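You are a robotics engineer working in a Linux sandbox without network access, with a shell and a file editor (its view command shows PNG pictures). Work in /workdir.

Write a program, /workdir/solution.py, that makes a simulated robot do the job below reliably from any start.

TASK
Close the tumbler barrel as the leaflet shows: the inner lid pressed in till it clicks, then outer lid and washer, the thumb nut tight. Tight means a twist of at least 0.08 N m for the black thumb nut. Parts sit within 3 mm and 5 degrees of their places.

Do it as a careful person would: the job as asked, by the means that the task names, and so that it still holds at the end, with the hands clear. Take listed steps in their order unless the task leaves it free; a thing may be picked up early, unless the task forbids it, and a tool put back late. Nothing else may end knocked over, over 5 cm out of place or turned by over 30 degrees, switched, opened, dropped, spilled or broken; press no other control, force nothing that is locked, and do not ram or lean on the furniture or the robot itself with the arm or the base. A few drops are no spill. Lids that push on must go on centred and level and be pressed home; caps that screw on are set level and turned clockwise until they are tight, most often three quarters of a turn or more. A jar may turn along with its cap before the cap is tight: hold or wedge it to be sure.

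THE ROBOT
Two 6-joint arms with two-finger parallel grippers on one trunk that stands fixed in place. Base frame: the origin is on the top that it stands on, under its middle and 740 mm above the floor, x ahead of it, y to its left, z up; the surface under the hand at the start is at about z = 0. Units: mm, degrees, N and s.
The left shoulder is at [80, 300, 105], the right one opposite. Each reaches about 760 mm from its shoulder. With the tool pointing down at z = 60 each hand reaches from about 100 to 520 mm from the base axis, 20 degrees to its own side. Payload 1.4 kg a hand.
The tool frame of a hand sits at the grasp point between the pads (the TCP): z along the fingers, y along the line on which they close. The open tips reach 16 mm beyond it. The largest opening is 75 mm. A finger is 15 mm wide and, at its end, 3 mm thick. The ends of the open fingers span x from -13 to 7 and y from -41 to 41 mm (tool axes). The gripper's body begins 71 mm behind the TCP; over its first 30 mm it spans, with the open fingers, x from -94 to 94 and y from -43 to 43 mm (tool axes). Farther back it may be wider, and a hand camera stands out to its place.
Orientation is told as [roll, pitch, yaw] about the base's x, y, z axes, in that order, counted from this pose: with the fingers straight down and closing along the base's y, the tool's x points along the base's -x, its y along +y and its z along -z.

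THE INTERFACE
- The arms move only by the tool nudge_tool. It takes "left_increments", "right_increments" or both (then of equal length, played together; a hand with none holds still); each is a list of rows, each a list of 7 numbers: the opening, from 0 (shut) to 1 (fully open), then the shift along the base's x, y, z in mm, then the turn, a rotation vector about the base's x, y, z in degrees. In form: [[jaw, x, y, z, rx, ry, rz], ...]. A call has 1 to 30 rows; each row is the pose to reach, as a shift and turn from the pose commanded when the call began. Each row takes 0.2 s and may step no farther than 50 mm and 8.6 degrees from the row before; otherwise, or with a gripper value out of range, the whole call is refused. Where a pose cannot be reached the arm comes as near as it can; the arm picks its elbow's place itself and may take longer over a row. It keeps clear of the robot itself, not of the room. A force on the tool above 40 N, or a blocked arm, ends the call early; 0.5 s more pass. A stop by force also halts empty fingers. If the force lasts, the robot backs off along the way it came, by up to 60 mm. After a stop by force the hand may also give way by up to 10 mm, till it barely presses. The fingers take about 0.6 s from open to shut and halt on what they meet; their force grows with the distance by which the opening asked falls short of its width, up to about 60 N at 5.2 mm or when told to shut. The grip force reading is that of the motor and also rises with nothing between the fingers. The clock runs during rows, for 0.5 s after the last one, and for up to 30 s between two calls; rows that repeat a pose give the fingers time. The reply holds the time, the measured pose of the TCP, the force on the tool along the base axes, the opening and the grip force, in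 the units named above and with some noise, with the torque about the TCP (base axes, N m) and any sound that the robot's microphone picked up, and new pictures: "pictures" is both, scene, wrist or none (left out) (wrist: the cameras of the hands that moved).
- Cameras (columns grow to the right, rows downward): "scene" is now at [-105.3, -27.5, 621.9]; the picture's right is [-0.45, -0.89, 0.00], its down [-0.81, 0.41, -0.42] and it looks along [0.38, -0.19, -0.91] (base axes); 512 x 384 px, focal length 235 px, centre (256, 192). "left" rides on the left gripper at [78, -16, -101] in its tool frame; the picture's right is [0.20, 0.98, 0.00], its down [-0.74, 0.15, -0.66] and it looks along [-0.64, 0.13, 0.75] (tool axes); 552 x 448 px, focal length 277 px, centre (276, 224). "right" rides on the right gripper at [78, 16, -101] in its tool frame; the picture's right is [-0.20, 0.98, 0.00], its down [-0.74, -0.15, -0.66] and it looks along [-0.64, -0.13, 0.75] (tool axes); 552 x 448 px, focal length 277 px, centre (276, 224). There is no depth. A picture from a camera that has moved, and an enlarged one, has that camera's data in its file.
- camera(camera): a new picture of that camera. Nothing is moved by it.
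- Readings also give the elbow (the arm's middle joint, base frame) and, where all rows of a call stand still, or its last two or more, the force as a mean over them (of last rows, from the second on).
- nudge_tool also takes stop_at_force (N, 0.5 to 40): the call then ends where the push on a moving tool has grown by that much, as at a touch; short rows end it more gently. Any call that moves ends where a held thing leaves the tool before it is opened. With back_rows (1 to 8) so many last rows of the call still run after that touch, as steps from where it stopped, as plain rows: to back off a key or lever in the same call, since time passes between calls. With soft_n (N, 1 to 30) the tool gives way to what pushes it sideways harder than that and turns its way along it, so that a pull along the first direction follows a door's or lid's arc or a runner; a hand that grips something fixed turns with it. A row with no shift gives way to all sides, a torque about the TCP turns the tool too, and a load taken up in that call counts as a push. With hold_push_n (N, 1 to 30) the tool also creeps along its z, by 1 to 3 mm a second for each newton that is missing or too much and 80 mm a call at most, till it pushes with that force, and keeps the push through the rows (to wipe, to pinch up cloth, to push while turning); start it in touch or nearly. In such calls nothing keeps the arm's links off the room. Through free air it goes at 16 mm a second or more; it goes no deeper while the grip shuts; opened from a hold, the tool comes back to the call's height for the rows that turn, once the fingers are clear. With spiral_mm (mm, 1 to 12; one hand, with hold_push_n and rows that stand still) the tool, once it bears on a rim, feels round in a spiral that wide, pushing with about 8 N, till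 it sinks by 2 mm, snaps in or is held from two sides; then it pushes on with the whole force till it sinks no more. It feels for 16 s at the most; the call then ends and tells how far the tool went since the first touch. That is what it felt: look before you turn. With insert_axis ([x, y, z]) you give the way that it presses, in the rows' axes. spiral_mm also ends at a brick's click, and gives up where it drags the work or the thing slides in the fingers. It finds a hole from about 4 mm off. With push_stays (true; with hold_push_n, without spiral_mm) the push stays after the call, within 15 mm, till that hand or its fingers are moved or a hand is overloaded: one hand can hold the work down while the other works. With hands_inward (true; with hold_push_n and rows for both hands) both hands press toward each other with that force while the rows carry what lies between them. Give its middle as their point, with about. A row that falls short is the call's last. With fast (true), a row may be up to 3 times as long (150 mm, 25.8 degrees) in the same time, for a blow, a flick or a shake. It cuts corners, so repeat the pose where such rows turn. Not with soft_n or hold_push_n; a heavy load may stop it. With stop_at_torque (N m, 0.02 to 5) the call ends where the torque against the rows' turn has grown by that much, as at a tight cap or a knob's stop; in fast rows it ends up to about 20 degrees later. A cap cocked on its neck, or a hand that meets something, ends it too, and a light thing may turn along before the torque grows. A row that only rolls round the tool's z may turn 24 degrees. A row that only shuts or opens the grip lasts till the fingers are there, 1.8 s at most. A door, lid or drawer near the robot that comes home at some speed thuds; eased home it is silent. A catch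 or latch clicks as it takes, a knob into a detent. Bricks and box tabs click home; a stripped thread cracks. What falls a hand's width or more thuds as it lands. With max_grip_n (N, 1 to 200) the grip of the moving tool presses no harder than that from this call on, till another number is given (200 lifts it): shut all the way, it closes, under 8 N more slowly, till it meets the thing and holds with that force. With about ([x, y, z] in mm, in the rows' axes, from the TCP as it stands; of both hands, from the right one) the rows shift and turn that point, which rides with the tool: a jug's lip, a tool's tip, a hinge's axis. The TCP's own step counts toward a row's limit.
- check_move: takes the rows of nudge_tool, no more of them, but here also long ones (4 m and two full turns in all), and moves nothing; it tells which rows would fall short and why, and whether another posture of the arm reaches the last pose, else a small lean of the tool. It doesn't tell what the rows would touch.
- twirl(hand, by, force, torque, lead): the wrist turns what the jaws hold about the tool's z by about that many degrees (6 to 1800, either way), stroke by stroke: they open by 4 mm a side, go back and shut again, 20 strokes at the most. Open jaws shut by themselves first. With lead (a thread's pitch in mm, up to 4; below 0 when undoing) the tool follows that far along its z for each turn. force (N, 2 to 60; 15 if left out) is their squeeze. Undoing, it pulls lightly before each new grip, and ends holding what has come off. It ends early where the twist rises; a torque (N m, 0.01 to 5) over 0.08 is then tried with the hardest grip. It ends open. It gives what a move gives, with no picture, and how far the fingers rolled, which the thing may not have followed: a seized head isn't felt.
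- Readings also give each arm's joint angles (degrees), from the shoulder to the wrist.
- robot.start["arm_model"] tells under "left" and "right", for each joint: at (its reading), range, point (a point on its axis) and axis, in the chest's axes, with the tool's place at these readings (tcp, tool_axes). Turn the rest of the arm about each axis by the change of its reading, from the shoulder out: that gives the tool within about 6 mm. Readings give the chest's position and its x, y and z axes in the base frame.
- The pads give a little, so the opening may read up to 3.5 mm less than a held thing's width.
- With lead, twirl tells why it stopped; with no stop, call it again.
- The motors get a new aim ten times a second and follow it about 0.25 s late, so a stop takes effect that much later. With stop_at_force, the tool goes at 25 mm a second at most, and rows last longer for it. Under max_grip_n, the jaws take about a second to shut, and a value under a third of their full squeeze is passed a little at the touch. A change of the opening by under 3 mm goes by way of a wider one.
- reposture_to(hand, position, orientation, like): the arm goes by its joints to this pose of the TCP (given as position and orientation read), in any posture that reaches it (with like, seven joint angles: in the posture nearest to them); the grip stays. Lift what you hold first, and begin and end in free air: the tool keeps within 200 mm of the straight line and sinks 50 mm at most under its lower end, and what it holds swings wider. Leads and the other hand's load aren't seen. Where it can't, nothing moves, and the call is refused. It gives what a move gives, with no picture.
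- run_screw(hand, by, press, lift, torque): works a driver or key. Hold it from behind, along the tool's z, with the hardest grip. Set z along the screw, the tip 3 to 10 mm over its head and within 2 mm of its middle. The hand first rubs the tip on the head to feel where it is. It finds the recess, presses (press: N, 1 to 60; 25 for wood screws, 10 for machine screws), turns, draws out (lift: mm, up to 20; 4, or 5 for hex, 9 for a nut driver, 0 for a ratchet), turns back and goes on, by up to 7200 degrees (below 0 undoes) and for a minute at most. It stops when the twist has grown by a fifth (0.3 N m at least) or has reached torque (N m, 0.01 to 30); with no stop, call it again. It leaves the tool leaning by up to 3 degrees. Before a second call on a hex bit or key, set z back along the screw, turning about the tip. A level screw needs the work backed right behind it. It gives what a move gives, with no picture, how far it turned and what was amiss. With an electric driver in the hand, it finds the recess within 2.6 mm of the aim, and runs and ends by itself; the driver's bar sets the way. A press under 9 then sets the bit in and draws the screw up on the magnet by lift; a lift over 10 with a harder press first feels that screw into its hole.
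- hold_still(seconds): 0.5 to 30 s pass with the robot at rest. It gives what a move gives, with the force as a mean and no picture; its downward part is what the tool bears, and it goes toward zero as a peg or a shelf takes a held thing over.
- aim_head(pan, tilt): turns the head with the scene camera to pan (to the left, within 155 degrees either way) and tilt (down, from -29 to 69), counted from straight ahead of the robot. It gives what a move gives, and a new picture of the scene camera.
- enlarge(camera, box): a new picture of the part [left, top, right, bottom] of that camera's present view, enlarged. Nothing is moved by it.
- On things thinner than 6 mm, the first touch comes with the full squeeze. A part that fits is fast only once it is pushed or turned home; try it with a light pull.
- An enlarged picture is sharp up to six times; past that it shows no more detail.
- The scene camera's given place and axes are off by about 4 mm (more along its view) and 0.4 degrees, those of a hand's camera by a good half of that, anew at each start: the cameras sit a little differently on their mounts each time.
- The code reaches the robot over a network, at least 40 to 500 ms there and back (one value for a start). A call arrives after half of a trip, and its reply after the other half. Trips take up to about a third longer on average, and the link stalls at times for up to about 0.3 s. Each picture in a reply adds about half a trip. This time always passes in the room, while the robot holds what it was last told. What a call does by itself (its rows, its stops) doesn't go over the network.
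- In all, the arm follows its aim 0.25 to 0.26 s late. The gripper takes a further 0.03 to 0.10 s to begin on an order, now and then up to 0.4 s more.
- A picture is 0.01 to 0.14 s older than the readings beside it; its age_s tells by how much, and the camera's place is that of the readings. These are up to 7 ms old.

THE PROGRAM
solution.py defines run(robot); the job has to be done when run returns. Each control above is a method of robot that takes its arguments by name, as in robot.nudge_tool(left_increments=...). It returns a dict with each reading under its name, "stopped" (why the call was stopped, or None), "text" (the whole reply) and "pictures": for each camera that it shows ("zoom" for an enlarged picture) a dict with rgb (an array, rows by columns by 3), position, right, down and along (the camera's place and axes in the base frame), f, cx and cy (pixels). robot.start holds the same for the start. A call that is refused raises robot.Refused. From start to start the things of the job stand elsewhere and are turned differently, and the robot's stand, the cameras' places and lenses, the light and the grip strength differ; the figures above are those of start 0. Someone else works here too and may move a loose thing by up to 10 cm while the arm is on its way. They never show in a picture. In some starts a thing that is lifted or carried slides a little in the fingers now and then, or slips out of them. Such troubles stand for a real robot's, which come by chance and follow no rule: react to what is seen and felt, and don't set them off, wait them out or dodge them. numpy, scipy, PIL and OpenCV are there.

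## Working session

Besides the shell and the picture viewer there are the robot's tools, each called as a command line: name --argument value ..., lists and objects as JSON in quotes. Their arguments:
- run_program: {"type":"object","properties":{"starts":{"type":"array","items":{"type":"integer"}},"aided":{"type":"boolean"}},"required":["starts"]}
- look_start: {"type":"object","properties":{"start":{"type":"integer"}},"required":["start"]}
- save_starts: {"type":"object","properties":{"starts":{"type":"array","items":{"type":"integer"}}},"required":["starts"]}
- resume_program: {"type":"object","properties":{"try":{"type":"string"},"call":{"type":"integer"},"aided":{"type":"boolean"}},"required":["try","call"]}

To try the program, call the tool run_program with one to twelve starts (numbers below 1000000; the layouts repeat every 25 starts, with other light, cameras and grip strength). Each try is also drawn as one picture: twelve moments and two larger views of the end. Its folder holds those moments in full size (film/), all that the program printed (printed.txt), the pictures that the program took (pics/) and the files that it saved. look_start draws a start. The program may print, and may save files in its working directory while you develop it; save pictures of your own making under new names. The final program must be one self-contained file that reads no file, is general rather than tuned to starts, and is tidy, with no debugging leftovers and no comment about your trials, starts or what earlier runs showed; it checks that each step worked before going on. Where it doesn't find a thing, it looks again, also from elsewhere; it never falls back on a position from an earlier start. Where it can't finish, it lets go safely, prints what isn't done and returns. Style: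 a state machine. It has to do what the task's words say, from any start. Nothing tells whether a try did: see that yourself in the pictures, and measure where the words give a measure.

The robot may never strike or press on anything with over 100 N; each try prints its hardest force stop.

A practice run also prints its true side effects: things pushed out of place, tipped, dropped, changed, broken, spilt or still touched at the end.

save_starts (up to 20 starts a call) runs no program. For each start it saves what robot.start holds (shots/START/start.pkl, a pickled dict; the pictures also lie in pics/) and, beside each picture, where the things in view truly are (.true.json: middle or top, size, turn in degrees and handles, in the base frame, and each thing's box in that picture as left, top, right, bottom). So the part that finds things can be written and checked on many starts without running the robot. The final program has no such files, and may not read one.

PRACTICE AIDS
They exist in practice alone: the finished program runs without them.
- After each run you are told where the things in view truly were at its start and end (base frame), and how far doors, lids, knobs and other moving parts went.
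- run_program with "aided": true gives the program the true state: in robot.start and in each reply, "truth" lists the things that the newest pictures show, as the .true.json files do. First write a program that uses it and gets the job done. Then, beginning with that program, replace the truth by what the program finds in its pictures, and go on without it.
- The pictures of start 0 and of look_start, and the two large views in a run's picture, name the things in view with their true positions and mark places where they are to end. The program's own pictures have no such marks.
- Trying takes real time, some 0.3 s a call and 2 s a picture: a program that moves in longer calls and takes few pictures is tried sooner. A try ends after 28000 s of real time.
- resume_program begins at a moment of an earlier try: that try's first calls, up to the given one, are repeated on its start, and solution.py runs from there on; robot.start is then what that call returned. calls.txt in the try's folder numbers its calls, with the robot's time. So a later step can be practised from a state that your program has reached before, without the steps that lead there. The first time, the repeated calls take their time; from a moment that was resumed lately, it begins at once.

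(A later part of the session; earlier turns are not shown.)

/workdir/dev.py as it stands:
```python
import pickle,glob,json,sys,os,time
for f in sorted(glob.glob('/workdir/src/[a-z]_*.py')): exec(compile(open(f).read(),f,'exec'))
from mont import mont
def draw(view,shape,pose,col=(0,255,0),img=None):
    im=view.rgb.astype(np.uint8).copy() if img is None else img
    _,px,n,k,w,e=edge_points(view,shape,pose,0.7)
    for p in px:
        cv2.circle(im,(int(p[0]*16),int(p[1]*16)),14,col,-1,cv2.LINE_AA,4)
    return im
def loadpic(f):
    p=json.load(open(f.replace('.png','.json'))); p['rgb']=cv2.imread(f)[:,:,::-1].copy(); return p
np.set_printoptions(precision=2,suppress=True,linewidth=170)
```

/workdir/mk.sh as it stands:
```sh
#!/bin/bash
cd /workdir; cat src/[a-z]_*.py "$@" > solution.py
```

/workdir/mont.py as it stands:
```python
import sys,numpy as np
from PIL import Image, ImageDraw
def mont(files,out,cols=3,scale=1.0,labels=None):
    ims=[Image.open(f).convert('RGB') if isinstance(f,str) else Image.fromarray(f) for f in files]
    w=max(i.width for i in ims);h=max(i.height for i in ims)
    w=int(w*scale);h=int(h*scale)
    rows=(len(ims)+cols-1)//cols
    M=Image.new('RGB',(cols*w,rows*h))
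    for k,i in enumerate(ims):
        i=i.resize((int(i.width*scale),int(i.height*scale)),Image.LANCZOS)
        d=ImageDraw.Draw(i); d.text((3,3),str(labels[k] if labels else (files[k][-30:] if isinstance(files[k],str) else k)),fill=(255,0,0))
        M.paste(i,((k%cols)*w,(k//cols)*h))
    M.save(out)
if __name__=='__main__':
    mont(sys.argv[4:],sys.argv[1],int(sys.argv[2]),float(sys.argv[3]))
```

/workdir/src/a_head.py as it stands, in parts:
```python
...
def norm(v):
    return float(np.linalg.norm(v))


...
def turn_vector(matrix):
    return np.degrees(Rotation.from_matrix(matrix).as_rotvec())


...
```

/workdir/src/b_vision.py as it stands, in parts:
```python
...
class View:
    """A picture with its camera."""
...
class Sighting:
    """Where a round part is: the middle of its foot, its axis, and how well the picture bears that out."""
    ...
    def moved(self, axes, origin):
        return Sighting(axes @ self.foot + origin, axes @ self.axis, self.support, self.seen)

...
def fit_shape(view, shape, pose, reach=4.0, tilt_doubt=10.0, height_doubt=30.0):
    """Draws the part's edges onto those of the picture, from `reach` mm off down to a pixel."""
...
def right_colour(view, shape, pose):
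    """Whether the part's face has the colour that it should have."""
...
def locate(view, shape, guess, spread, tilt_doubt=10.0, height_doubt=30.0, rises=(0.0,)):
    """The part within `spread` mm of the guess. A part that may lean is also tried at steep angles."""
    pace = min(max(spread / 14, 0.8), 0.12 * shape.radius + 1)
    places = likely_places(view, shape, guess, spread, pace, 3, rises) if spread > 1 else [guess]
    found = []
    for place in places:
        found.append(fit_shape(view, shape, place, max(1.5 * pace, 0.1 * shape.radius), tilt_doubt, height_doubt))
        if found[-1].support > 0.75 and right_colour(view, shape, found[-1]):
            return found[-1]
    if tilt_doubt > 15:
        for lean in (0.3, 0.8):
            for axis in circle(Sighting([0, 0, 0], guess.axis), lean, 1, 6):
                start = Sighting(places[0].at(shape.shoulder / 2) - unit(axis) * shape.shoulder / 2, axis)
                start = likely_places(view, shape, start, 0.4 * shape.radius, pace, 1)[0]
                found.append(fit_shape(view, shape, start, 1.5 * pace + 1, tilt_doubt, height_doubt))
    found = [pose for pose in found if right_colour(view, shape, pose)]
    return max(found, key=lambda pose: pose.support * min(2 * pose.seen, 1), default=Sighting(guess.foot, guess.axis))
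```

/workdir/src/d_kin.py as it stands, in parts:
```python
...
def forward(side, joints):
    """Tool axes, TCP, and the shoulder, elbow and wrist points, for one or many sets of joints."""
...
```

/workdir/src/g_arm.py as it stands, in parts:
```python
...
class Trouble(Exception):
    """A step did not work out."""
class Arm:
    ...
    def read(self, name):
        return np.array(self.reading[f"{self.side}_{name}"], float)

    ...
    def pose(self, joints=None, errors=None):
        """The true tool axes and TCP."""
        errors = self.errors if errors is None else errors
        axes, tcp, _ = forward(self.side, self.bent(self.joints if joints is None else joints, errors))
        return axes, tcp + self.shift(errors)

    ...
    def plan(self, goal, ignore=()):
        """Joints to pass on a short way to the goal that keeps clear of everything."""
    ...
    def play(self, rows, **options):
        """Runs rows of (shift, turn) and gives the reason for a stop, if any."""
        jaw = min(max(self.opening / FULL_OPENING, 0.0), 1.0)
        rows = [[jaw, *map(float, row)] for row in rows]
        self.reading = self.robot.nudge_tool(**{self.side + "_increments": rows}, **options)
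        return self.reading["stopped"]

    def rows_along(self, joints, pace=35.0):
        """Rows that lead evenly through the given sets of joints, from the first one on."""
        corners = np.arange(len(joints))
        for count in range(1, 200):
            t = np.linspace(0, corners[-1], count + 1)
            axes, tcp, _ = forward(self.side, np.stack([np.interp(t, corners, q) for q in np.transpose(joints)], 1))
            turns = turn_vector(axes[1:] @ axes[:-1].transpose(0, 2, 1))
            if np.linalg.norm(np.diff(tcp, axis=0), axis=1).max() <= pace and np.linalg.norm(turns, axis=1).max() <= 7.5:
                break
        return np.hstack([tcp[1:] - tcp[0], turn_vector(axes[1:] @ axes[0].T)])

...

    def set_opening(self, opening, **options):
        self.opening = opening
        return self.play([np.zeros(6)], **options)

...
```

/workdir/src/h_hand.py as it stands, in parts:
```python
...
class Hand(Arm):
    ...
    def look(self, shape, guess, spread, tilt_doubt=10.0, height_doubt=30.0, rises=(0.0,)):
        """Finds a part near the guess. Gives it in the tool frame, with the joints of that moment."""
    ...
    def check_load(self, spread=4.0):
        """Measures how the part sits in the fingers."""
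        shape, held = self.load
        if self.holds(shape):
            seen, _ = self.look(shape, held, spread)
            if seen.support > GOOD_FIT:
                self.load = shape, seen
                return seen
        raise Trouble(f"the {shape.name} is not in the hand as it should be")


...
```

```bash
cd /workdir; cat runs/010_start3/log.txt; head -30 runs/010_start14/log.txt
```

```text
[12]  look 0 washer foot [ 229.8  -256.34    9.72] off [15.18  6.45  5.48] tilt 5.9 sup 0.86 seen 1.00
[12] {'barrel': array([126.49, -47.73,   0.  ]), 'inner lid': array([ 283.82, -167.29,    9.34]), 'outer lid': array([ 293.67, -295.71,    9.  ]), 'thumb nut': array([ 427.73, -412.84,    0.  ]), 'washer': array([ 225.96, -253.52,   17.  ])}
[16]  look 1 barrel foot [-43.52  36.66 138.41] off [-26.37  28.15   1.05] tilt 3.9 sup 0.44 seen 0.90
[20]  look 2 inner lid foot [-54.78  -0.53  55.89] off [-12.   -10.79  -7.33] tilt 5.6 sup 0.87 seen 1.00
[23]  look 3 outer lid foot [-6.4   1.12 57.59] off [-8.22  5.85 -0.53] tilt 0.8 sup 0.84 seen 0.98
[27]  look 4 barrel foot [ 36.32  -3.48 112.05] off [ 7.3   5.17 -6.97] tilt 2.2 sup 0.89 seen 0.97
[27] eye [0.22 2.67 2.  ] err [ 0.24  0.99  1.96  3.11 -0.93  1.26 -1.79  1.5   0.57 -4.13]
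[32]  look 5 inner lid foot [ 1.98  0.61 80.59] off [1.83 0.97 2.69] tilt 3.2 sup 0.95 seen 1.00
[34]  look 6 inner lid foot [ 0.89  0.81 36.17] off [1.07 1.31 0.27] tilt 0.1 sup 0.83 seen 0.88
[40] Traceback (most recent call last):
  File "solution.py", line 1284, in run
    try: main(Spy(robot))
         ~~~~^^^^^^^^^^^^
  File "solution.py", line 1244, in main
    job.pick(h,INNER,0); S(h,'picked')
    ~~~~~~~~^^^^^^^^^^^
  File "solution.py", line 1201, in pick
    hand.check_load()
    ~~~~~~~~~~~~~~~^^
  File "solution.py", line 1124, in check_load
    raise Trouble(f"the {shape.name} is not in the hand as it should be")
<run_path>.Trouble: the inner lid is not in the hand as it should be

[11] {'barrel': array([ 89.01, -87.48,   0.  ]), 'inner lid': array([ 303.73, -210.19,    9.  ]), 'outer lid': array([ 402.82, -329.21,    9.53]), 'thumb nut': array([ 322.68, -393.06,    9.  ]), 'washer': array([ 228.67, -308.43,   17.  ])}
[15]  look 0 inner lid foot [-9.24  7.37 69.96] off [12.95  4.38  0.25] tilt 4.2 sup 0.84 seen 1.00
[19]  look 1 outer lid foot [ 4.67  4.65 61.71] off [-4.49 -1.35  2.82] tilt 0.5 sup 0.83 seen 1.00
[21]  look 2 barrel foot [ 16.58  10.78 119.16] off [2.58 4.57 1.03] tilt 1.4 sup 0.88 seen 1.00
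[21] eye [ 0.08 -2.81  0.94] err [ 0.32 -0.55 -0.52 -2.29 -0.48  0.74 -1.64 -0.39  5.23  0.02]
[24]  look 3 inner lid foot [-5.17  0.27 77.59] off [ 0.2   0.95 -1.8 ] tilt 0.6 sup 0.86 seen 0.98
[26]  look 4 inner lid foot [ 1.69  0.88 37.45] off [-0.83 -0.34  0.63] tilt 0.5 sup 0.87 seen 0.87
[32] Traceback (most recent call last):
  File "solution.py", line 1284, in run
    try: main(Spy(robot))
         ~~~~^^^^^^^^^^^^
  File "solution.py", line 1244, in main
    job.pick(h,INNER,0); S(h,'picked')
    ~~~~~~~~^^^^^^^^^^^
  File "solution.py", line 1201, in pick
    hand.check_load()
    ~~~~~~~~~~~~~~~^^
  File "solution.py", line 1124, in check_load
    raise Trouble(f"the {shape.name} is not in the hand as it should be")
<run_path>.Trouble: the inner lid is not in the hand as it should be
```

```bash
cd /workdir && wc -l src/*.py && cat >> dev.py <<'EOF'
def shapes(): return {s.name:s for s in globals().values() if isinstance(s,Shape)}
def lookview(l):
    rgb=cv2.imdecode(l['jpg'],1); v=View(dict(rgb=rgb,position=l['pos'],right=l['axes'][0],down=l['axes'][1],along=l['axes'][2],f=l['f'],cx=l['centre'][0]+.5,cy=l['centre'][1]+.5))
    v.blocked=np.unpackbits(l['blocked'])[:v.blocked.size].reshape(v.blocked.shape); return v
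def getlog(run): return pickle.load(open(f'/workdir/runs/{run}/log.pkl','rb'))
EOF
cat > vl.py <<'EOF'
# vl.py cols scale run:idx,idx ...   (suffix r = raw)
exec(open('dev.py').read())
ims=[];lab=[]
for a in sys.argv[3:]:
    run,idx=a.split(':'); L=getlog(run)['looks']
    for k in idx.split(','):
        raw=k.endswith('r'); l=L[int(k.rstrip('r'))]; v=lookview(l); im=v.rgb.astype(np.uint8)
        if not raw:
            im=draw(v,shapes()[l['name']],Sighting(*l['fit'][:2]))
            cv2.drawContours(im,cv2.findContours(v.blocked,cv2.RETR_LIST,cv2.CHAIN_APPROX_SIMPLE)[0],-1,(0,128,255),1)
        ims.append(im); lab.append(f"{run}:{k} {l['name']} {l['fit'][2]:.2f}")
mont(ims,'v/a.png',int(sys.argv[1]),float(sys.argv[2]),lab)
EOF
cat > vc.py <<'EOF'
# vc.py run from to
import pickle,sys,numpy as np
np.set_printoptions(precision=1,suppress=True,linewidth=200)
C=pickle.load(open(f'runs/{sys.argv[1]}/log.pkl','rb'))['calls']
for i in range(int(sys.argv[2]),min(int(sys.argv[3]),len(C))):
    n,k,r=C[i]
    if n in('enlarge','camera','check_move'): continue
    s='left' if 'left_increments' in k or k.get('hand')=='left' else 'right'
    rows=k.get(s+'_increments'); o={a:b for a,b in k.items() if 'incr' not in a}
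    print(i+1,n[:5],s[0],'' if rows is None else f"{len(rows)}x j{rows[-1][0]*75:.0f} {np.array(rows[-1][1:])}",o or '','p',r[s+'_position'],r[s+'_orientation'],'F',r.get(s+'_mean force',r[s+'_ft_force']),'M',r[s+'_ft_torque'],'w',r[s+'_grip_width'],r[s+'_gripper_force'],(r['stopped'] or '')[:60])
EOF
python3 vc.py 010_start3 28 41; python3 vl.py 4 0.7 010_start3:1,2,3,4,5,6 010_start14:2,4
```

```text
   47 src/a_head.py
  300 src/b_vision.py
   22 src/c_shapes.py
   67 src/d_kin.py
  106 src/e_scene.py
  111 src/f_room.py
  244 src/g_arm.py
  243 src/h_hand.py
   61 src/i_job.py
 1201 total
29 nudge r 1x j38 [-0.9  1.6  8.2  1.4  0.1  0. ]  p [120.2, -25.1, 132.5] [5.4, -8.9, -30.4] F [-0.8, -5.7, -4.1] M [0.05, 0.05, -0.07] w 38.1 0.1 
30 nudge r 9x j38 [ 159.8 -132.   -33.7   -3.8   -0.1   64.3]  p [280.4, -156.7, 102.0] [1.8, -9.0, 34.7] F [1.9, 2.5, 2.7] M [-0.09, 0.04, -0.1] w 38.1 0.1 
31 nudge r 1x j38 [-0.8 -0.6 -6.8 -0.3  0.4 -0.2]  p [279.5, -156.8, 95.6] [1.8, -8.4, 34.3] F [-0.5, -1.0, 0.5] M [-0.05, 0.05, -0.02] w 38.1 0.1 
33 nudge r 5x j38 [  1.9   3.6 -45.3  -2.2   2.2  -1.5]  p [281.1, -153.4, 49.8] [1.7, -5.6, 33.0] F [0.4, 0.1, 2.1] M [0.02, 0.07, 0.01] w 38.1 0.0 
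35 nudge r 2x j38 [-1.4  0.4 -9.6 -0.6 -0.1 -0.7]  p [279.7, -153.0, 40.9] [1.4, -5.0, 32.1] F [-2.2, -1.6, -1.1] M [0.04, 0.0, 0.02] w 38.1 0.1 
36 nudge r 2x j38 [ 0.   0.  -2.4 -0.  -0.3  0.1]  p [280.1, -152.7, 38.3] [1.0, -5.2, 32.2] F [-0.3, 0.1, 0.7] M [-0.03, 0.04, 0.05] w 38.1 0.2 
37 nudge r 2x j38 [-0.2 -0.2 -2.3  0.2 -0.   0.1]  p [280.0, -152.7, 36.4] [1.0, -5.2, 32.2] F [-0.4, 0.6, 0.6] M [-0.01, 0.03, 0.0] w 38.1 0.0 
38 nudge r 1x j0 [0. 0. 0. 0. 0. 0.] {'max_grip_n': 40} p [280.0, -153.3, 34.8] [1.0, -5.3, 32.3] F [0.7, 0.73, 0.83] M [-0.03, 0.04, -0.03] w 16.7 36.0 
39 nudge r 5x j0 [-1.1 -0.2 36.6  0.2  0.   0. ]  p [278.2, -154.4, 67.3] [1.0, -4.8, 32.1] F [-5.7, -1.4, -4.0] M [0.04, -0.05, -0.04] w 16.7 35.3 
40 nudge r 2x j0 [ 0.6  0.7  3.1  0.3 -0.3  0.2]  p [279.0, -153.4, 70.7] [1.0, -5.2, 32.6] F [-0.5, -0.3, -1.6] M [0.0, -0.03, -0.01] w 16.7 35.2 
```

View /workdir/v/a.png

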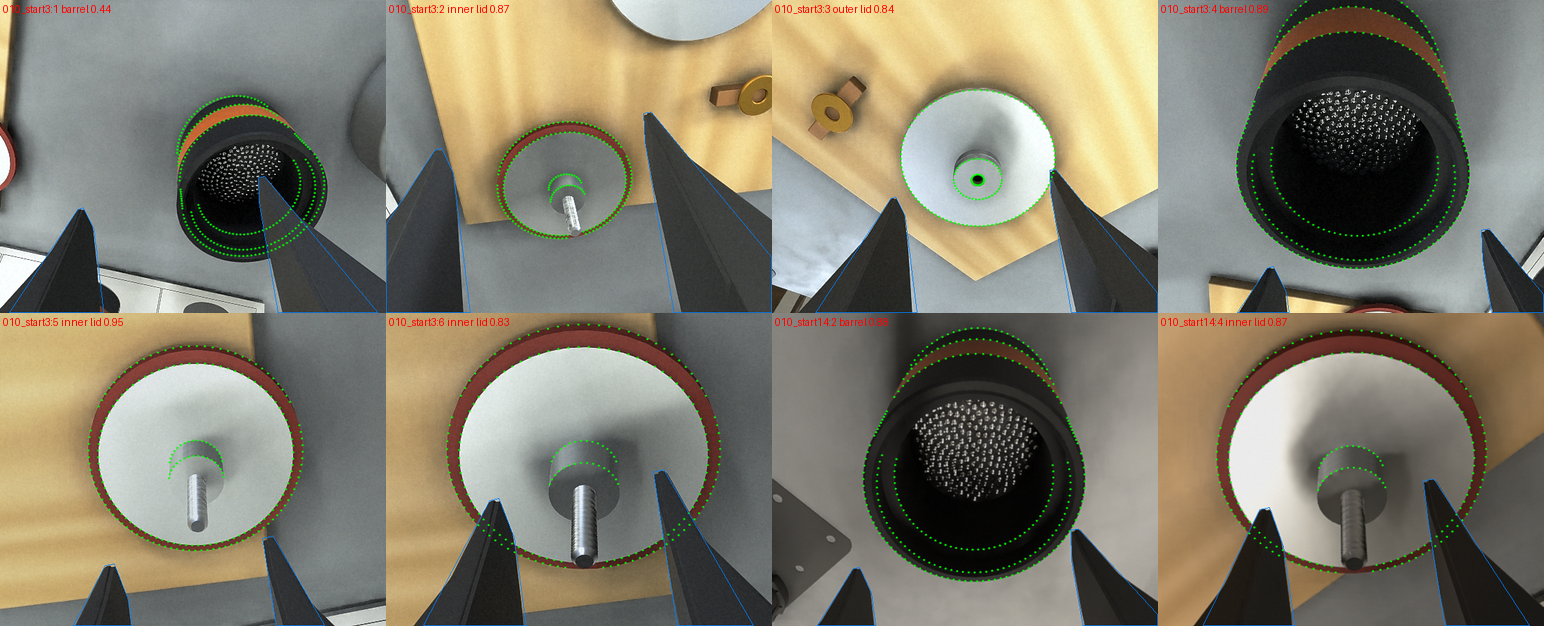

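```bash
cd /workdir && python3 - <<'EOF'
s=open('src/h_hand.py').read()
s=s.replace("seen, _ = self.look(shape, held, spread)","seen, _ = self.look(shape, held.moved(*self.pose()), spread)")
open('src/h_hand.py','w').write(s)
s=open('src/b_vision.py').read()
s=s.replace('''        found.append(fit_shape(view, shape, place, max(1.5 * pace, 0.1 * shape.radius), tilt_doubt, height_doubt))
        if found[-1].support > 0.75 and right_colour(view, shape, found[-1]):
            return found[-1]
''','''        for _ in range(1 + (spread > 1)):
            place = fit_shape(view, shape, place, max(1.5 * pace, 0.1 * shape.radius), tilt_doubt, height_doubt)
            if place.support > 0.75 and right_colour(view, shape, place):
                return place
            found.append(place)
''')
open('src/b_vision.py','w').write(s)
s=open('src/g_arm.py').read()
old=s[s.index("    def rows_along("):s.index("    def set_opening(")]
new='''    def poses_between(self, start, goal, pace):
        """Read poses on the straight way by the joints, a row apart; the last one is repeated."""
        for count in range(1, 200):
            axes, tcp, _ = forward(self.side, np.linspace(start, goal, count + 1))
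            turns = turn_vector(axes[1:] @ axes[:-1].transpose(0, 2, 1))
            if np.linalg.norm(np.diff(tcp, axis=0), axis=1).max() <= pace and np.linalg.norm(turns, axis=1).max() <= 7.5:
                break
        return [*zip(axes[1:], tcp[1:]), (axes[-1], tcp[-1])]

    def follow(self, poses, **options):
        """Through read poses, one a row."""
        from_axes, origin = self.read_pose
        for first in range(0, len(poses), 30):
            part = poses[first:first + 30]
            stopped = self.play([np.r_[tcp - origin, turn_vector(axes @ from_axes.T)] for axes, tcp in part], **options)
            if stopped:
                return stopped
            from_axes, origin = part[-1]
        return None

    def travel(self, goal, ignore=()):
        """To the goal, round whatever is in the way."""
        corners = [self.joints, *self.plan(goal, ignore)]
        stopped = self.follow([pose for a, b in zip(corners, corners[1:]) for pose in self.poses_between(a, b, 35)])
        if stopped:
            raise Trouble(f"the {self.side} arm was stopped on its way: {stopped}")
        if norm(self.pose()[1] - self.pose(goal)[1]) > 25:
            raise Trouble(f"the {self.side} arm fell short")

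'''
s=s.replace(old,new)
open('src/g_arm.py','w').write(s)
EOF
./mk.sh devtools.py exp.py
```

```text
(no output)
```

run_program --starts '[3,14]' --aided true

```text
start 3: the program ran to its end; ended at 213 s after 181 calls; force stops 0; side effects: barrel nut is still touched; picture: runs/011_start3/film.png
truly, at the start (base frame, mm): tumbler barrel middle [126.0, -47.0, 40.0], turned -113.0 degrees; outer lid middle [297.0, -297.0, 19.0], turned -64.0 degrees; brass washer middle [227.0, -254.0, 18.0], turned 123.0 degrees; inner lid middle [284.0, -166.0, 31.0], turned 135.0 degrees; black thumb nut middle [432.0, -414.0, 7.0], turned -79.0 degrees; lid board middle [300.0, -266.0, 9.0], turned -57.0 degrees; tumbler barrel leaflet middle [386.0, 11.0, 133.0], turned -51.0 degrees; purple display cloth middle [769.0, -435.0, 16.0], its own corners [[742.0, -444.0, 1.0], [823.0, -519.0, 1.0], [773.0, -512.0, 3.0], [800.0, -359.0, 1.0]], 31% lying open; yellow dusting cloth middle [654.0, -635.0, 21.0], its own corners [[682.0, -577.0, 1.0], [717.0, -674.0, 1.0], [644.0, -680.0, 1.0], [579.0, -561.0, 1.0]], 22% lying open
truly, at the end (base frame, mm): tumbler barrel middle [126.0, -46.0, 40.0], turned -114.0 degrees; outer lid middle [126.0, -47.0, 84.0], turned 19.0 degrees; brass washer middle [146.0, -63.0, 83.0], turned -94.0 degrees; inner lid middle [126.0, -47.0, 90.0], turned -172.0 degrees; black thumb nut middle [126.0, -47.0, 109.0], turned -49.0 degrees; tumbler barrel leaflet middle [386.0, 11.0, 133.0], turned -51.0 degrees; lid board middle [300.0, -266.0, 9.0], turned -57.0 degrees

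start 14: the program ran to its end; ended at 53 s after 24 calls; force stops 0; side effects: none; picture: runs/011_start14/film.png
truly, at the start (base frame, mm): tumbler barrel middle [89.0, -88.0, 40.0], turned -73.0 degrees; outer lid middle [404.0, -337.0, 19.0], turned -27.0 degrees; brass washer middle [226.0, -313.0, 18.0], turned 139.0 degrees; inner lid middle [304.0, -214.0, 31.0], turned -75.0 degrees; black thumb nut middle [321.0, -400.0, 16.0], turned 101.0 degrees; lid board middle [300.0, -305.0, 9.0], turned -41.0 degrees; tumbler barrel leaflet middle [379.0, -25.0, 133.0], turned -46.0 degrees; purple display cloth middle [769.0, -435.0, 16.0], its own corners [[742.0, -444.0, 1.0], [823.0, -519.0, 1.0], [773.0, -512.0, 3.0], [800.0, -359.0, 1.0]], 31% lying open; yellow dusting cloth middle [654.0, -635.0, 21.0], its own corners [[682.0, -577.0, 1.0], [717.0, -674.0, 1.0], [644.0, -680.0, 1.0], [579.0, -561.0, 1.0]], 22% lying open
truly, at the end (base frame, mm): tumbler barrel middle [89.0, -88.0, 40.0], turned -73.0 degrees; outer lid middle [404.0, -337.0, 19.0], turned -27.0 degrees; brass washer middle [226.0, -313.0, 18.0], turned 139.0 degrees; inner lid middle [277.0, -283.0, 31.0], turned -75.0 degrees; black thumb nut middle [321.0, -400.0, 16.0], turned 101.0 degrees; lid board middle [300.0, -305.0, 9.0], turned -41.0 degrees; tumbler barrel leaflet middle [379.0, -25.0, 133.0], turned -46.0 degrees
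EXC
```

```bash
cd /workdir; cut -c1-220 runs/011_start3/log.txt | tail -n +7
```

```text
[20] eye [0.16 2.64 2.02] err [ 0.27  0.78  1.46  2.77 -1.24 -0.04 -1.83  1.11 -0.95 -3.45]
[23]  look 5 inner lid foot [-0.41  2.43 75.77] off [ 0.59  3.49 -2.1 ] tilt 1.0 sup 0.94 seen 0.99
[25]  look 6 inner lid foot [ 2.62  0.32 38.71] off [1.28 1.28 0.53] tilt 0.1 sup 0.87 seen 0.89
[32]  look 7 inner lid foot [-1.03  0.15 22.01] off [-1.66 -0.29 -0.69] tilt 0.4 sup 0.86 seen 0.79
[32] picked tcp [ 283.39 -165.82   66.53] F [ 0.7 -0.2 -2.1]  M [ 0.   -0.04 -0.02] w 16.7 strain [0. 0. 0.]
[32] yaw 84.0 48.860805255738086
[32] q [80.01  5.82 97.58 71.91  0.56  2.08]
[34]  look 8 barrel foot [ 18.67 -39.74 166.61] off [-6.87  4.1  -2.46] tilt 1.3 sup 0.85 seen 0.70
[34] B [122.9  -43.15   2.76] [ 0.02 -0.01  1.  ] ([126.0, -47.0, 40.0], -113.0, 0, [0.0, 80.0])
[36]  look 9 inner lid foot [-1.04 -0.   21.97] off [-0.01 -0.15 -0.04] tilt 0.6 sup 0.79 seen 0.79
[37]  look 10 barrel foot [ -3.62  -0.33 122.62] off [ 0.46 -2.14 -0.01] tilt 0.1 sup 0.60 seen 0.53
[37] partial [ 2.13 -0.98  0.34]
[44] over tcp [124.13 -44.1  108.53] F [-0.3  0.2 -0.7]  M [0.06 0.   0.  ] w 16.7 strain [0. 0. 0.]
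[53] lowered 2.1 tcp [124.27 -44.72  94.81] F [-0.2  0.6  4.1]  M [0.02 0.01 0.  ] w 16.7 strain [-0.01  0.24 -3.95]
[54]  look 11 inner lid foot [-1.09 -0.01 22.02] off [-0.05 -0.01  0.05] tilt 0.2 sup 0.67 seen 0.79
[55] push 0 tcp [124.06 -44.73  94.2 ] F [-0.1  1.1  7.6]  M [-0.02  0.03  0.04] w 16.7 strain [-0.33 -1.55 -9.47]
[56] push 1 tcp [124.11 -44.92  93.73] F [ 0.   0.9 10.6]  M [-0.01 -0.02  0.03] w 16.7 strain [ -0.65  -3.35 -14.99]
[57] push 2 tcp [123.74 -45.37  92.67] F [-0.6  0.6 11.8]  M [-0.02  0.11  0.03] w 16.7 strain [ -0.97  -5.15 -20.5 ]
[58] push 3 tcp [123.56 -45.38  92.37] F [-0.2  1.5 15.3]  M [-0.18  0.08  0.03] w 16.7 strain [ -1.28  -6.91 -25.97]
[59] push 4 tcp [123.35 -45.37  92.  ] F [-0.1  0.3 19.9]  M [-0.13  0.03 -0.03] w 16.7 strain [ -1.58  -8.67 -31.44]
[60] push 5 tcp [123.   -45.29  91.67] F [ 0.4  0.1 21.8]  M [-0.11  0.08  0.02] w 16.7 strain [ -1.88 -10.43 -36.9 ]
[61] push 6 tcp [122.69 -46.65  89.92] F [ 0.6  0.4 24.5]  M [-0.23  0.07 -0.04] w 16.7 strain [ -2.17 -12.13 -42.33]
[62] push 7 tcp [122.49 -47.1   87.69] F [-0.4  0.  27.4]  M [-0.17  0.03  0.02] w 16.7 strain [ -2.45 -13.8  -47.7 ]
[62] ([126.0, -47.0, 90.0], -172.0, 0, [68.0, 112.0]) [-0.75 -3.67 62.88]
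[63] eased tcp [123.88 -45.35  94.08] F [1.4 7.6 2.8]  M [-0.29  0.15  0.04] w 16.7 strain [0. 0. 0.]
[64]  look 12 inner lid foot [-1.42  0.12 21.83] off [-0.33  0.13 -0.19] tilt 1.7 sup 0.68 seen 0.79
[64] [ 0.82 -1.05 69.47]
[67] up tcp [127.88 -45.16 142.28] F [ 0.3  0.9 -1.5]  M [ 0.04 -0.08  0.01] w 35.6 strain [0. 0. 0.]
[68]  look 13 inner lid foot [-1.33  5.08 70.  ] off [ 0.33  4.32 -0.23] tilt 1.2 sup 0.73 seen 0.97
[68] lid [ 0.49 -1.13 69.58]
[69]  look 14 barrel foot [ -3.47   6.53 139.96] off [-0.33  0.53  0.5 ] tilt 0.6 sup 0.77 seen 0.97
[69] barrel [-0.33  0.28 -0.41] ([126.0, -47.0, 90.0], -172.0, 0, [68.0, 112.0])
[72]  look 15 outer lid foot [-2.54  0.01 70.07] off [-0.48  1.01  1.86] tilt 0.8 sup 0.80 seen 0.97
[74]  look 16 outer lid foot [ 1.48  0.96 40.96] off [0.2  1.04 0.16] tilt 0.5 sup 0.80 seen 0.91
[81]  look 17 outer lid foot [ 0.18 -0.13 24.93] off [ 0.31  0.03 -0.11] tilt 0.4 sup 0.66 seen 0.84
[81] picked outer lid tcp [ 297.36 -298.16   65.98] F [ 5.3 -0.7 -0.4]  M [0.04 0.03 0.09] w 26.7 strain [0. 0. 0.]
[81] yaw 84.0 44.88610068631044
[81] q [81.18  6.67 88.66 79.    0.75  1.  ]
[83]  look 18 barrel foot [ -0.31  90.79 136.56] off [ 1.27 -2.21 -2.61] tilt 0.7 sup 0.75 seen 0.88
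[83] barrel [ 2.46 -1.23  2.88]
[84]  look 19 inner lid foot [ 1.32 84.74 66.91] off [ 2.67 -2.82 -4.48] tilt 1.2 sup 0.68 seen 0.94
[84] lid [ 2.92 -2.61 72.8 ] [ 0.01 -0.02  1.  ]
[86]  look 20 outer lid foot [ 0.56 -0.05 24.99] off [0.37 0.08 0.05] tilt 0.6 sup 0.56 seen 0.84
[87]  look 21 barrel foot [ -0.09   0.73 157.38] off [-0.08 -1.29  0.  ] tilt 0.0 sup 0.55 seen 0.46
[87] partial [ 1.76 -0.46  0.2 ]
[93] over tcp [125.77 -44.62 141.99] F [-0.2  2.6  0.1]  M [ 0.02 -0.03 -0.05] w 26.7 strain [0. 0. 0.]
[94]  look 22 outer lid foot [ 0.18 -0.11 24.93] off [-0.37 -0.07 -0.06] tilt 0.7 sup 0.69 seen 0.84
[112] lowered 1.9 tcp [125.75 -45.27 101.86] F [-0.5  2.6  3.2]  M [-0.04  0.    0.02] w 26.7 strain [-0.14  0.2  -3.69]
[113]  look 23 outer lid foot [-0.11 -0.17 24.98] off [-0.29 -0.05  0.05] tilt 1.2 sup 0.68 seen 0.83
[113] [ 3.05 -2.34 76.88]
[116] up tcp [126.04 -44.57 138.12] F [ 1.2  0.4 -0.1]  M [ 0.03 -0.02 -0.01] w 43.7 strain [0. 0. 0.]
[117]  look 24 outer lid foot [ 0.85 -0.02 61.56] off [0.31 0.31 0.33] tilt 0.7 sup 0.68 seen 0.95
[117] part [ 2.82 -2.78 76.75] ([126.0, -47.0, 84.0], 20.0, 0, [74.0, 93.0]) ([227.0, -254.0, 18.0], 123.0, 0, [17.0, 19.0])
[120]  look 25 washer foot [ 2.48 -1.94 46.68] off [ 2.76 -0.59 -3.84] tilt 3.3 sup 0.80 seen 1.00
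[122]  look 26 washer foot [-1.43  1.15 30.99] off [-2.19  0.67  3.56] tilt 3.6 sup 0.79 seen 1.00
[131]  look 27 washer foot [ 1.77  0.31 10.65] off [ 1.64  1.3  -2.14] tilt 2.6 sup 0.86 seen 0.79
[131] picked washer tcp [ 225.21 -254.06   62.23] F [ 0.3  0.4 -1.4]  M [ 0.04 -0.05 -0.05] w 18.9 strain [0. 0. 0.]
[131] yaw 84.0 48.9579273788357
[131] q [81.52  4.69 93.79 73.76  0.17  0.63]
[133]  look 28 washer foot [ 0.79  0.2  11.97] off [-0.98 -0.11  1.32] tilt 0.9 sup 0.77 seen 0.82
[134]  look 29 outer lid foot [ 6.17 -1.09 68.21] off [ 1.27 -3.19 -1.55] tilt 1.5 sup 0.68 seen 0.88
[134] lid [ 3.13 -1.74 76.54] [ 0.01 -0.02  1.  ]
[135]  look 30 washer foot [ 5.32 -1.91 41.21] off [0. 0. 0.] tilt 0.0 sup 0.00 seen 1.00
[143] over tcp [127.   -44.24 128.89] F [1.1 2.  0.5]  M [ 0.    0.06 -0.01] w 18.9 strain [0. 0. 0.]
[144]  look 31 washer foot [-1.5  -0.4  14.58] off [-2.28 -0.6   2.61] tilt 2.0 sup 0.76 seen 0.81
[147] lowered 22.4 tcp [126.77 -44.38 128.4 ] F [0.8 2.7 6.1]  M [-0.07  0.03  0.  ] w 18.9 strain [-0.43  0.02 -7.37]
[148]  look 32 washer foot [ 1.29  0.26 11.3 ] off [ 2.78  0.66 -3.28] tilt 1.6 sup 0.84 seen 0.80
[148] [  3.99  -2.31 117.06]
[151] up tcp [127.17 -46.89 139.54] F [ 0.7 -1.4 -1.4]  M [ 0.04  0.01 -0.02] w 36.0 strain [0. 0. 0.]
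[152]  look 33 washer foot [ 1.71  0.4  21.46] off [0. 0. 0.] tilt 0.0 sup 0.00 seen 1.00
[152] part [  4.43  -5.07 118.  ] ([126.0, -47.0, 84.0], 20.0, 0, [74.0, 93.0]) ([146.0, -63.0, 83.0], -94.0, 180, [82.0, 84.0])
[155]  look 34 thumb nut foot [-4.83 -2.47 60.4 ] off [-3.13 -2.23 -2.37] tilt 1.7 sup 0.64 seen 1.00
[157]  look 35 thumb nut foot [ 1.55 -1.02 35.3 ] off [-0.59  0.19  1.25] tilt 1.7 sup 0.64 seen 1.00
[164]  look 36 thumb nut foot [-0.81  0.16 17.13] off [-0.73 -0.18 -2.43] tilt 2.5 sup 0.66 seen 0.75
[164] picked thumb nut tcp [ 430.4  -415.5    55.39] F [ 4.3 -1.9  1.1]  M [-0.03  0.04 -0.02] w 26.7 strain [0. 0. 0.]
[164] yaw 12.0 45.52965589905734
[164] q [ 70.84  -0.32  98.02  75.76   2.83 -60.79]
[166]  look 37 thumb nut foot [-1.11 -0.06 17.61] off [-0.29 -0.22  0.48] tilt 0.4 sup 0.63 seen 0.76
[167]  look 38 outer lid foot [-6.15 -2.54 74.91] off [-2.15 -1.45 -1.15] tilt 1.1 sup 0.76 seen 0.75
[167] lid [ 2.97 -1.71 76.05] [ 0.01 -0.01  1.  ]
[168]  look 39 washer foot [-6.07 -2.77 47.87] off [0. 0. 0.] tilt 0.0 sup 0.00 seen 1.00
[172] over tcp [125.   -45.5  134.93] F [-0.5  0.4  0.5]  M [-0.04 -0.02 -0.01] w 26.7 strain [0. 0. 0.]
[173]  look 40 thumb nut foot [-1.09 -0.02 17.6 ] off [ 0.01  0.04 -0.01] tilt 0.3 sup 0.62 seen 0.76
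[180] lowered 10.6 tcp [124.21 -46.04 124.23] F [-0.5  0.6  5.9]  M [-0.31 -0.03 -0.01] w 26.7 strain [ 0.71  0.46 -4.79]
[181]  look 41 thumb nut foot [-1.03 -0.09 17.41] off [ 0.06 -0.07 -0.19] tilt 1.1 sup 0.59 seen 0.77
[181] [  2.13  -2.48 106.81]
[181] ERR [ 0.13  0.43  1.09  4.03 -0.62  1.8  -1.31  0.95  0.4  -2.64] ([126.0, -47.0, 109.0], -49.0, 1, [101.0, 116.0])
```

```bash
cd /workdir && python3 vc.py 011_start3 44 67 | cut -c1-200; python3 - <<'EOF'
import pickle
C=pickle.load(open('runs/011_start3/log.pkl','rb'))['calls']
base=set(C[54][2])
for i,(n,k,r) in enumerate(C):
    if set(r)-base-{'right_mean force','left_mean force','head pan, tilt'}: print(i+1,{a:r[a] for a in set(r)-base})
print(base)
print([ (o['name'],o['size']) for o in C[125][2]['truth']]); print(C[-2][2]['truth'])
EOF
python3 vl.py 4 0.85 011_start3:10,13,21,22,27r,28r,31r,32r,29,38,40r,41r
```

```text
45 nudge r 2x j0 [ 0.2 -0.2 -2.5 -0.  -0.  -0.1]  p [104.9, -24.1, 113.3] [0.8, -5.3, 81.9] F [0.3, 1.3, 0.3] M [-0.02, -0.02, -0.04] w 16.7 35.5 
46 nudge r 2x j0 [ 0.   0.  -2.5 -0.   0.  -0. ]  p [104.3, -25.0, 111.1] [0.8, -5.2, 82.0] F [-0.1, 1.9, -0.1] M [-0.03, -0.01, -0.01] w 16.7 35.2 
47 nudge r 2x j0 [ 0.1  0.1 -2.5 -0.1  0.  -0. ]  p [104.7, -24.7, 110.0] [0.8, -5.2, 82.0] F [-0.1, 1.8, 1.4] M [0.04, 0.05, -0.03] w 16.7 34.9 
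48 nudge r 2x j0 [-0.2 -0.1 -2.5 -0.1  0.  -0. ]  p [104.7, -24.7, 109.8] [0.8, -5.3, 82.0] F [0.3, 3.0, 3.6] M [0.08, 0.01, -0.05] w 16.7 35.6 
49 nudge r 2x j0 [ 0.   0.  -2.5 -0.   0.   0. ]  p [104.4, -25.2, 103.9] [0.8, -5.3, 82.0] F [0.6, 1.3, 0.3] M [-0.04, 0.04, -0.02] w 16.7 35.0 
50 nudge r 2x j0 [ 0.   0.3 -2.6 -0.2  0.1 -0. ]  p [104.1, -25.1, 102.8] [0.8, -5.3, 82.0] F [1.1, -0.7, -0.2] M [0.02, -0.01, 0.0] w 16.7 35.6 
51 nudge r 2x j0 [ 0.2  0.3 -2.6 -0.2  0.1 -0. ]  p [104.0, -25.0, 100.9] [0.8, -5.3, 82.0] F [0.1, -0.7, 0.6] M [0.0, -0.02, 0.02] w 16.7 35.9 
52 nudge r 2x j0 [ 0.3  0.2 -2.6 -0.2  0.1 -0. ]  p [104.5, -25.0, 100.0] [0.9, -5.2, 81.7] F [0.1, 1.4, 2.9] M [-0.04, 0.02, -0.04] w 16.7 35.1 
53 nudge r 2x j0 [ 0.   0.  -2.5 -0.   0.  -0. ]  p [104.3, -25.0, 99.8] [0.9, -5.2, 81.7] F [-0.2, 0.6, 4.1] M [0.02, 0.01, 0.0] w 16.7 35.5 
55 nudge r 2x j0 [-0.3 -1.8 -5.5 -1.   0.2  0. ]  p [104.1, -25.0, 99.2] [1.0, -5.2, 81.7] F [-0.1, 1.1, 7.6] M [-0.02, 0.03, 0.04] w 16.7 35.4 
56 nudge r 2x j0 [-0.3 -1.8 -5.5 -1.   0.2  0. ]  p [104.2, -25.2, 98.7] [1.2, -5.1, 81.7] F [0.0, 0.9, 10.6] M [-0.01, -0.02, 0.03] w 16.7 35.7 
57 nudge r 2x j0 [-0.3 -1.8 -5.5 -1.   0.2  0. ]  p [103.8, -25.7, 97.5] [1.2, -4.7, 81.7] F [-0.6, 0.6, 11.8] M [-0.02, 0.11, 0.03] w 16.7 35.0 
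58 nudge r 2x j0 [-0.3 -1.8 -5.5 -1.   0.2  0. ]  p [103.6, -25.7, 97.2] [1.2, -4.7, 81.7] F [-0.2, 1.5, 15.3] M [-0.18, 0.08, 0.03] w 16.7 35.3 
59 nudge r 2x j0 [-0.3 -1.8 -5.5 -1.   0.2  0. ]  p [103.4, -25.7, 96.8] [1.3, -4.6, 81.7] F [-0.1, 0.3, 19.9] M [-0.13, 0.03, -0.03] w 16.7 34.9 
60 nudge r 2x j0 [-0.3 -1.8 -5.5 -1.   0.2  0. ]  p [103.0, -25.7, 96.3] [1.3, -4.1, 81.8] F [0.4, 0.1, 21.8] M [-0.11, 0.08, 0.02] w 16.7 35.0 
61 nudge r 2x j0 [-0.3 -1.7 -5.4 -1.   0.2  0. ]  p [102.7, -27.1, 94.4] [1.4, -3.7, 81.7] F [0.6, 0.4, 24.5] M [-0.23, 0.07, -0.04] w 16.7 35.2 
62 nudge r 2x j0 [-0.3 -1.7 -5.4 -1.   0.2  0. ]  p [102.5, -27.6, 92.0] [1.5, -3.2, 81.8] F [-0.4, 0.0, 27.4] M [-0.17, 0.03, 0.02] w 16.7 35.6 
63 nudge r 8x j0 [ 2.4 13.8 47.7  7.9 -1.4 -0.1]  p [103.9, -25.7, 98.9] [1.0, -4.7, 81.7] F [1.4, 7.6, 2.8] M [-0.29, 0.15, 0.04] w 16.7 35.2 
65 nudge r 1x j36 [0. 0. 0. 0. 0. 0.]  p [107.6, -25.8, 98.7] [0.2, -4.8, 81.6] F [0.89, 2.32, 1.87] M [-0.07, -0.11, 0.0] w 35.6 0.2 
66 nudge r 6x j36 [-0.1 -0.7 50.  -0.   0.  -0. ]  p [107.8, -25.3, 145.5] [0.2, -4.9, 81.7] F [-0.2, -0.3, -1.5] M [0.02, -0.11, 0.04] w 35.6 0.2 
67 nudge r 2x j36 [-0.2 -0.9  2.4 -0.1  0.  -0.1]  p [107.9, -26.2, 147.1] [0.2, -4.8, 81.7] F [0.3, 0.9, -1.5] M [0.04, -0.08, 0.01] w 35.6 0.1 
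1 {'left_mean force': [0.75, 0.16, 0.42], "left joints allow a turn about the tool's z of": [120.0, -120.0], 'right_mean force': [-0.08, 0.03, 0.14]}
2 {"left joints allow a turn about the tool's z of": [70.0, -190.0]}
6 {'2.46 times; it has an f, cx and cy of its own': ''}
7 {'2.46 times; it has an f, cx and cy of its own': ''}
8 {'2.46 times; it has an f, cx and cy of its own': ''}
9 {'2.46 times; it has an f, cx and cy of its own': ''}
10 {'5.95 times; it has an f, cx and cy of its own': ''}
11 {'5.95 times; it has an f, cx and cy of its own': ''}
13 {'2.12 times; it has an f, cx and cy of its own': ''}
15 {'1.66 times; it has an f, cx and cy of its own': ''}
17 {'1.70 times; it has an f, cx and cy of its own': ''}
20 {'2.01 times; it has an f, cx and cy of its own': ''}
23 {'2.77 times; it has an f, cx and cy of its own': ''}
25 {'2.89 times; it has an f, cx and cy of its own': ''}
32 {'2.68 times; it has an f, cx and cy of its own': ''}
34 {'2.46 times; it has an f, cx and cy of its own': ''}
36 {'2.68 times; it has an f, cx and cy of its own': ''}
37 {'2.59 times; it has an f, cx and cy of its own': ''}
54 {'2.68 times; it has an f, cx and cy of its own': ''}
57 {'heard': 'snap'}
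64 {'2.68 times; it has an f, cx and cy of its own': ''}
68 {'3.37 times; it has an f, cx and cy of its own': ''}
69 {'2.71 times; it has an f, cx and cy of its own': ''}
72 {'2.27 times; it has an f, cx and cy of its own': ''}
74 {'2.40 times; it has an f, cx and cy of its own': ''}
81 {'2.23 times; it has an f, cx and cy of its own': ''}
83 {'2.45 times; it has an f, cx and cy of its own': ''}
84 {'3.17 times; it has an f, cx and cy of its own': ''}
86 {'2.22 times; it has an f, cx and cy of its own': ''}
87 {'2.92 times; it has an f, cx and cy of its own': ''}
94 {'2.22 times; it has an f, cx and cy of its own': ''}
113 {'2.22 times; it has an f, cx and cy of its own': ''}
117 {'2.59 times; it has an f, cx and cy of its own': ''}
120 {'4.92 times; it has an f, cx and cy of its own': ''}
122 {'6.00 times; it has an f, cx and cy of its own': ''}
131 {'5.97 times; it has an f, cx and cy of its own': ''}
133 {'5.97 times; it has an f, cx and cy of its own': ''}
134 {'2.59 times; it has an f, cx and cy of its own': ''}
135 {'5.67 times; it has an f, cx and cy of its own': ''}
144 {'5.97 times; it has an f, cx and cy of its own': ''}
148 {'5.97 times; it has an f, cx and cy of its own': ''}
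152 {'6.00 times; it has an f, cx and cy of its own': ''}
155 {'4.27 times; it has an f, cx and cy of its own': ''}
157 {'5.58 times; it has an f, cx and cy of its own': ''}
164 {'5.21 times; it has an f, cx and cy of its own': ''}
166 {'5.09 times; it has an f, cx and cy of its own': ''}
167 {'2.77 times; it has an f, cx and cy of its own': ''}
168 {'5.97 times; it has an f, cx and cy of its own': ''}
173 {'5.16 times; it has an f, cx and cy of its own': ''}
181 {'5.16 times; it has an f, cx and cy of its own': ''}
{'left_orientation', 'right_orientation', 'right_ft_torque', 'right_elbow', 'right_grip_width', 'head pan, tilt', 'left_gripper_force', 'text', "right joints allow a turn about the tool's z of", 'right_position', 'right_ft_force', 'truth', 'left_ft_torque', 'left_position', 'right_gripper_force', 'right_joint angles', 'stopped', 't', 'chest axes', 'left_ft_force', 'left_grip_width', 'chest position', 'left_joint angles', 'left_elbow'}
[('tumbler barrel', [84.0, 84.0, 80.0]), ('outer lid', [91.0, 91.0, 19.0]), ('brass washer', [20.0, 19.0, 2.0]), ('inner lid', [73.0, 73.0, 44.0]), ('black thumb nut', [28.0, 27.0, 14.0]), ('lid board', [230.0, 200.0, 17.0]), ('tumbler barrel leaflet', [420.0, 193.0, 265.0])]
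[{'name': 'tumbler barrel', 'centre': [126.0, -46.0, 40.0], 'size': [84.0, 84.0, 80.0], 'yaw': -114.0, 'tilt': 0, 'foot_top_z': [0.0, 80.0]}, {'name': 'outer lid', 'centre': [126.0, -47.0, 84.0], 'size': [91.0, 91.0, 19.0], 'yaw': 19.0, 'tilt': 0, 'foot_top_z': [74.0, 93.0]}, {'name': 'brass washer', 'centre': [146.0, -63.0, 83.0], 'size': [20.0, 19.0, 2.0], 'yaw': -94.0, 'tilt': 180, 'foot_top_z': [82.0, 84.0]}, {'name': 'inner lid', 'centre': [126.0, -47.0, 90.0], 'size': [73.0, 73.0, 44.0], 'yaw': -172.0, 'tilt': 1, 'foot_top_z': [68.0, 113.0]}, {'name': 'black thumb nut', 'centre': [126.0, -47.0, 109.0], 'size': [28.0, 27.0, 14.0], 'yaw': -49.0, 'tilt': 1, 'foot_top_z': [101.0, 116.0]}, {'name': 'tumbler barrel leaflet', 'centre': [386.0, 11.0, 133.0], 'size': [420.0, 193.0, 265.0], 'yaw': -51.0, 'tilt': 0, 'foot_top_z': [0.0, 265.0]}, {'name': 'lid board', 'centre': [300.0, -266.0, 9.0], 'size': [230.0, 200.0, 17.0], 'yaw': -57.0, 'tilt': 0, 'foot_top_z': [0.0, 17.0]}]
```

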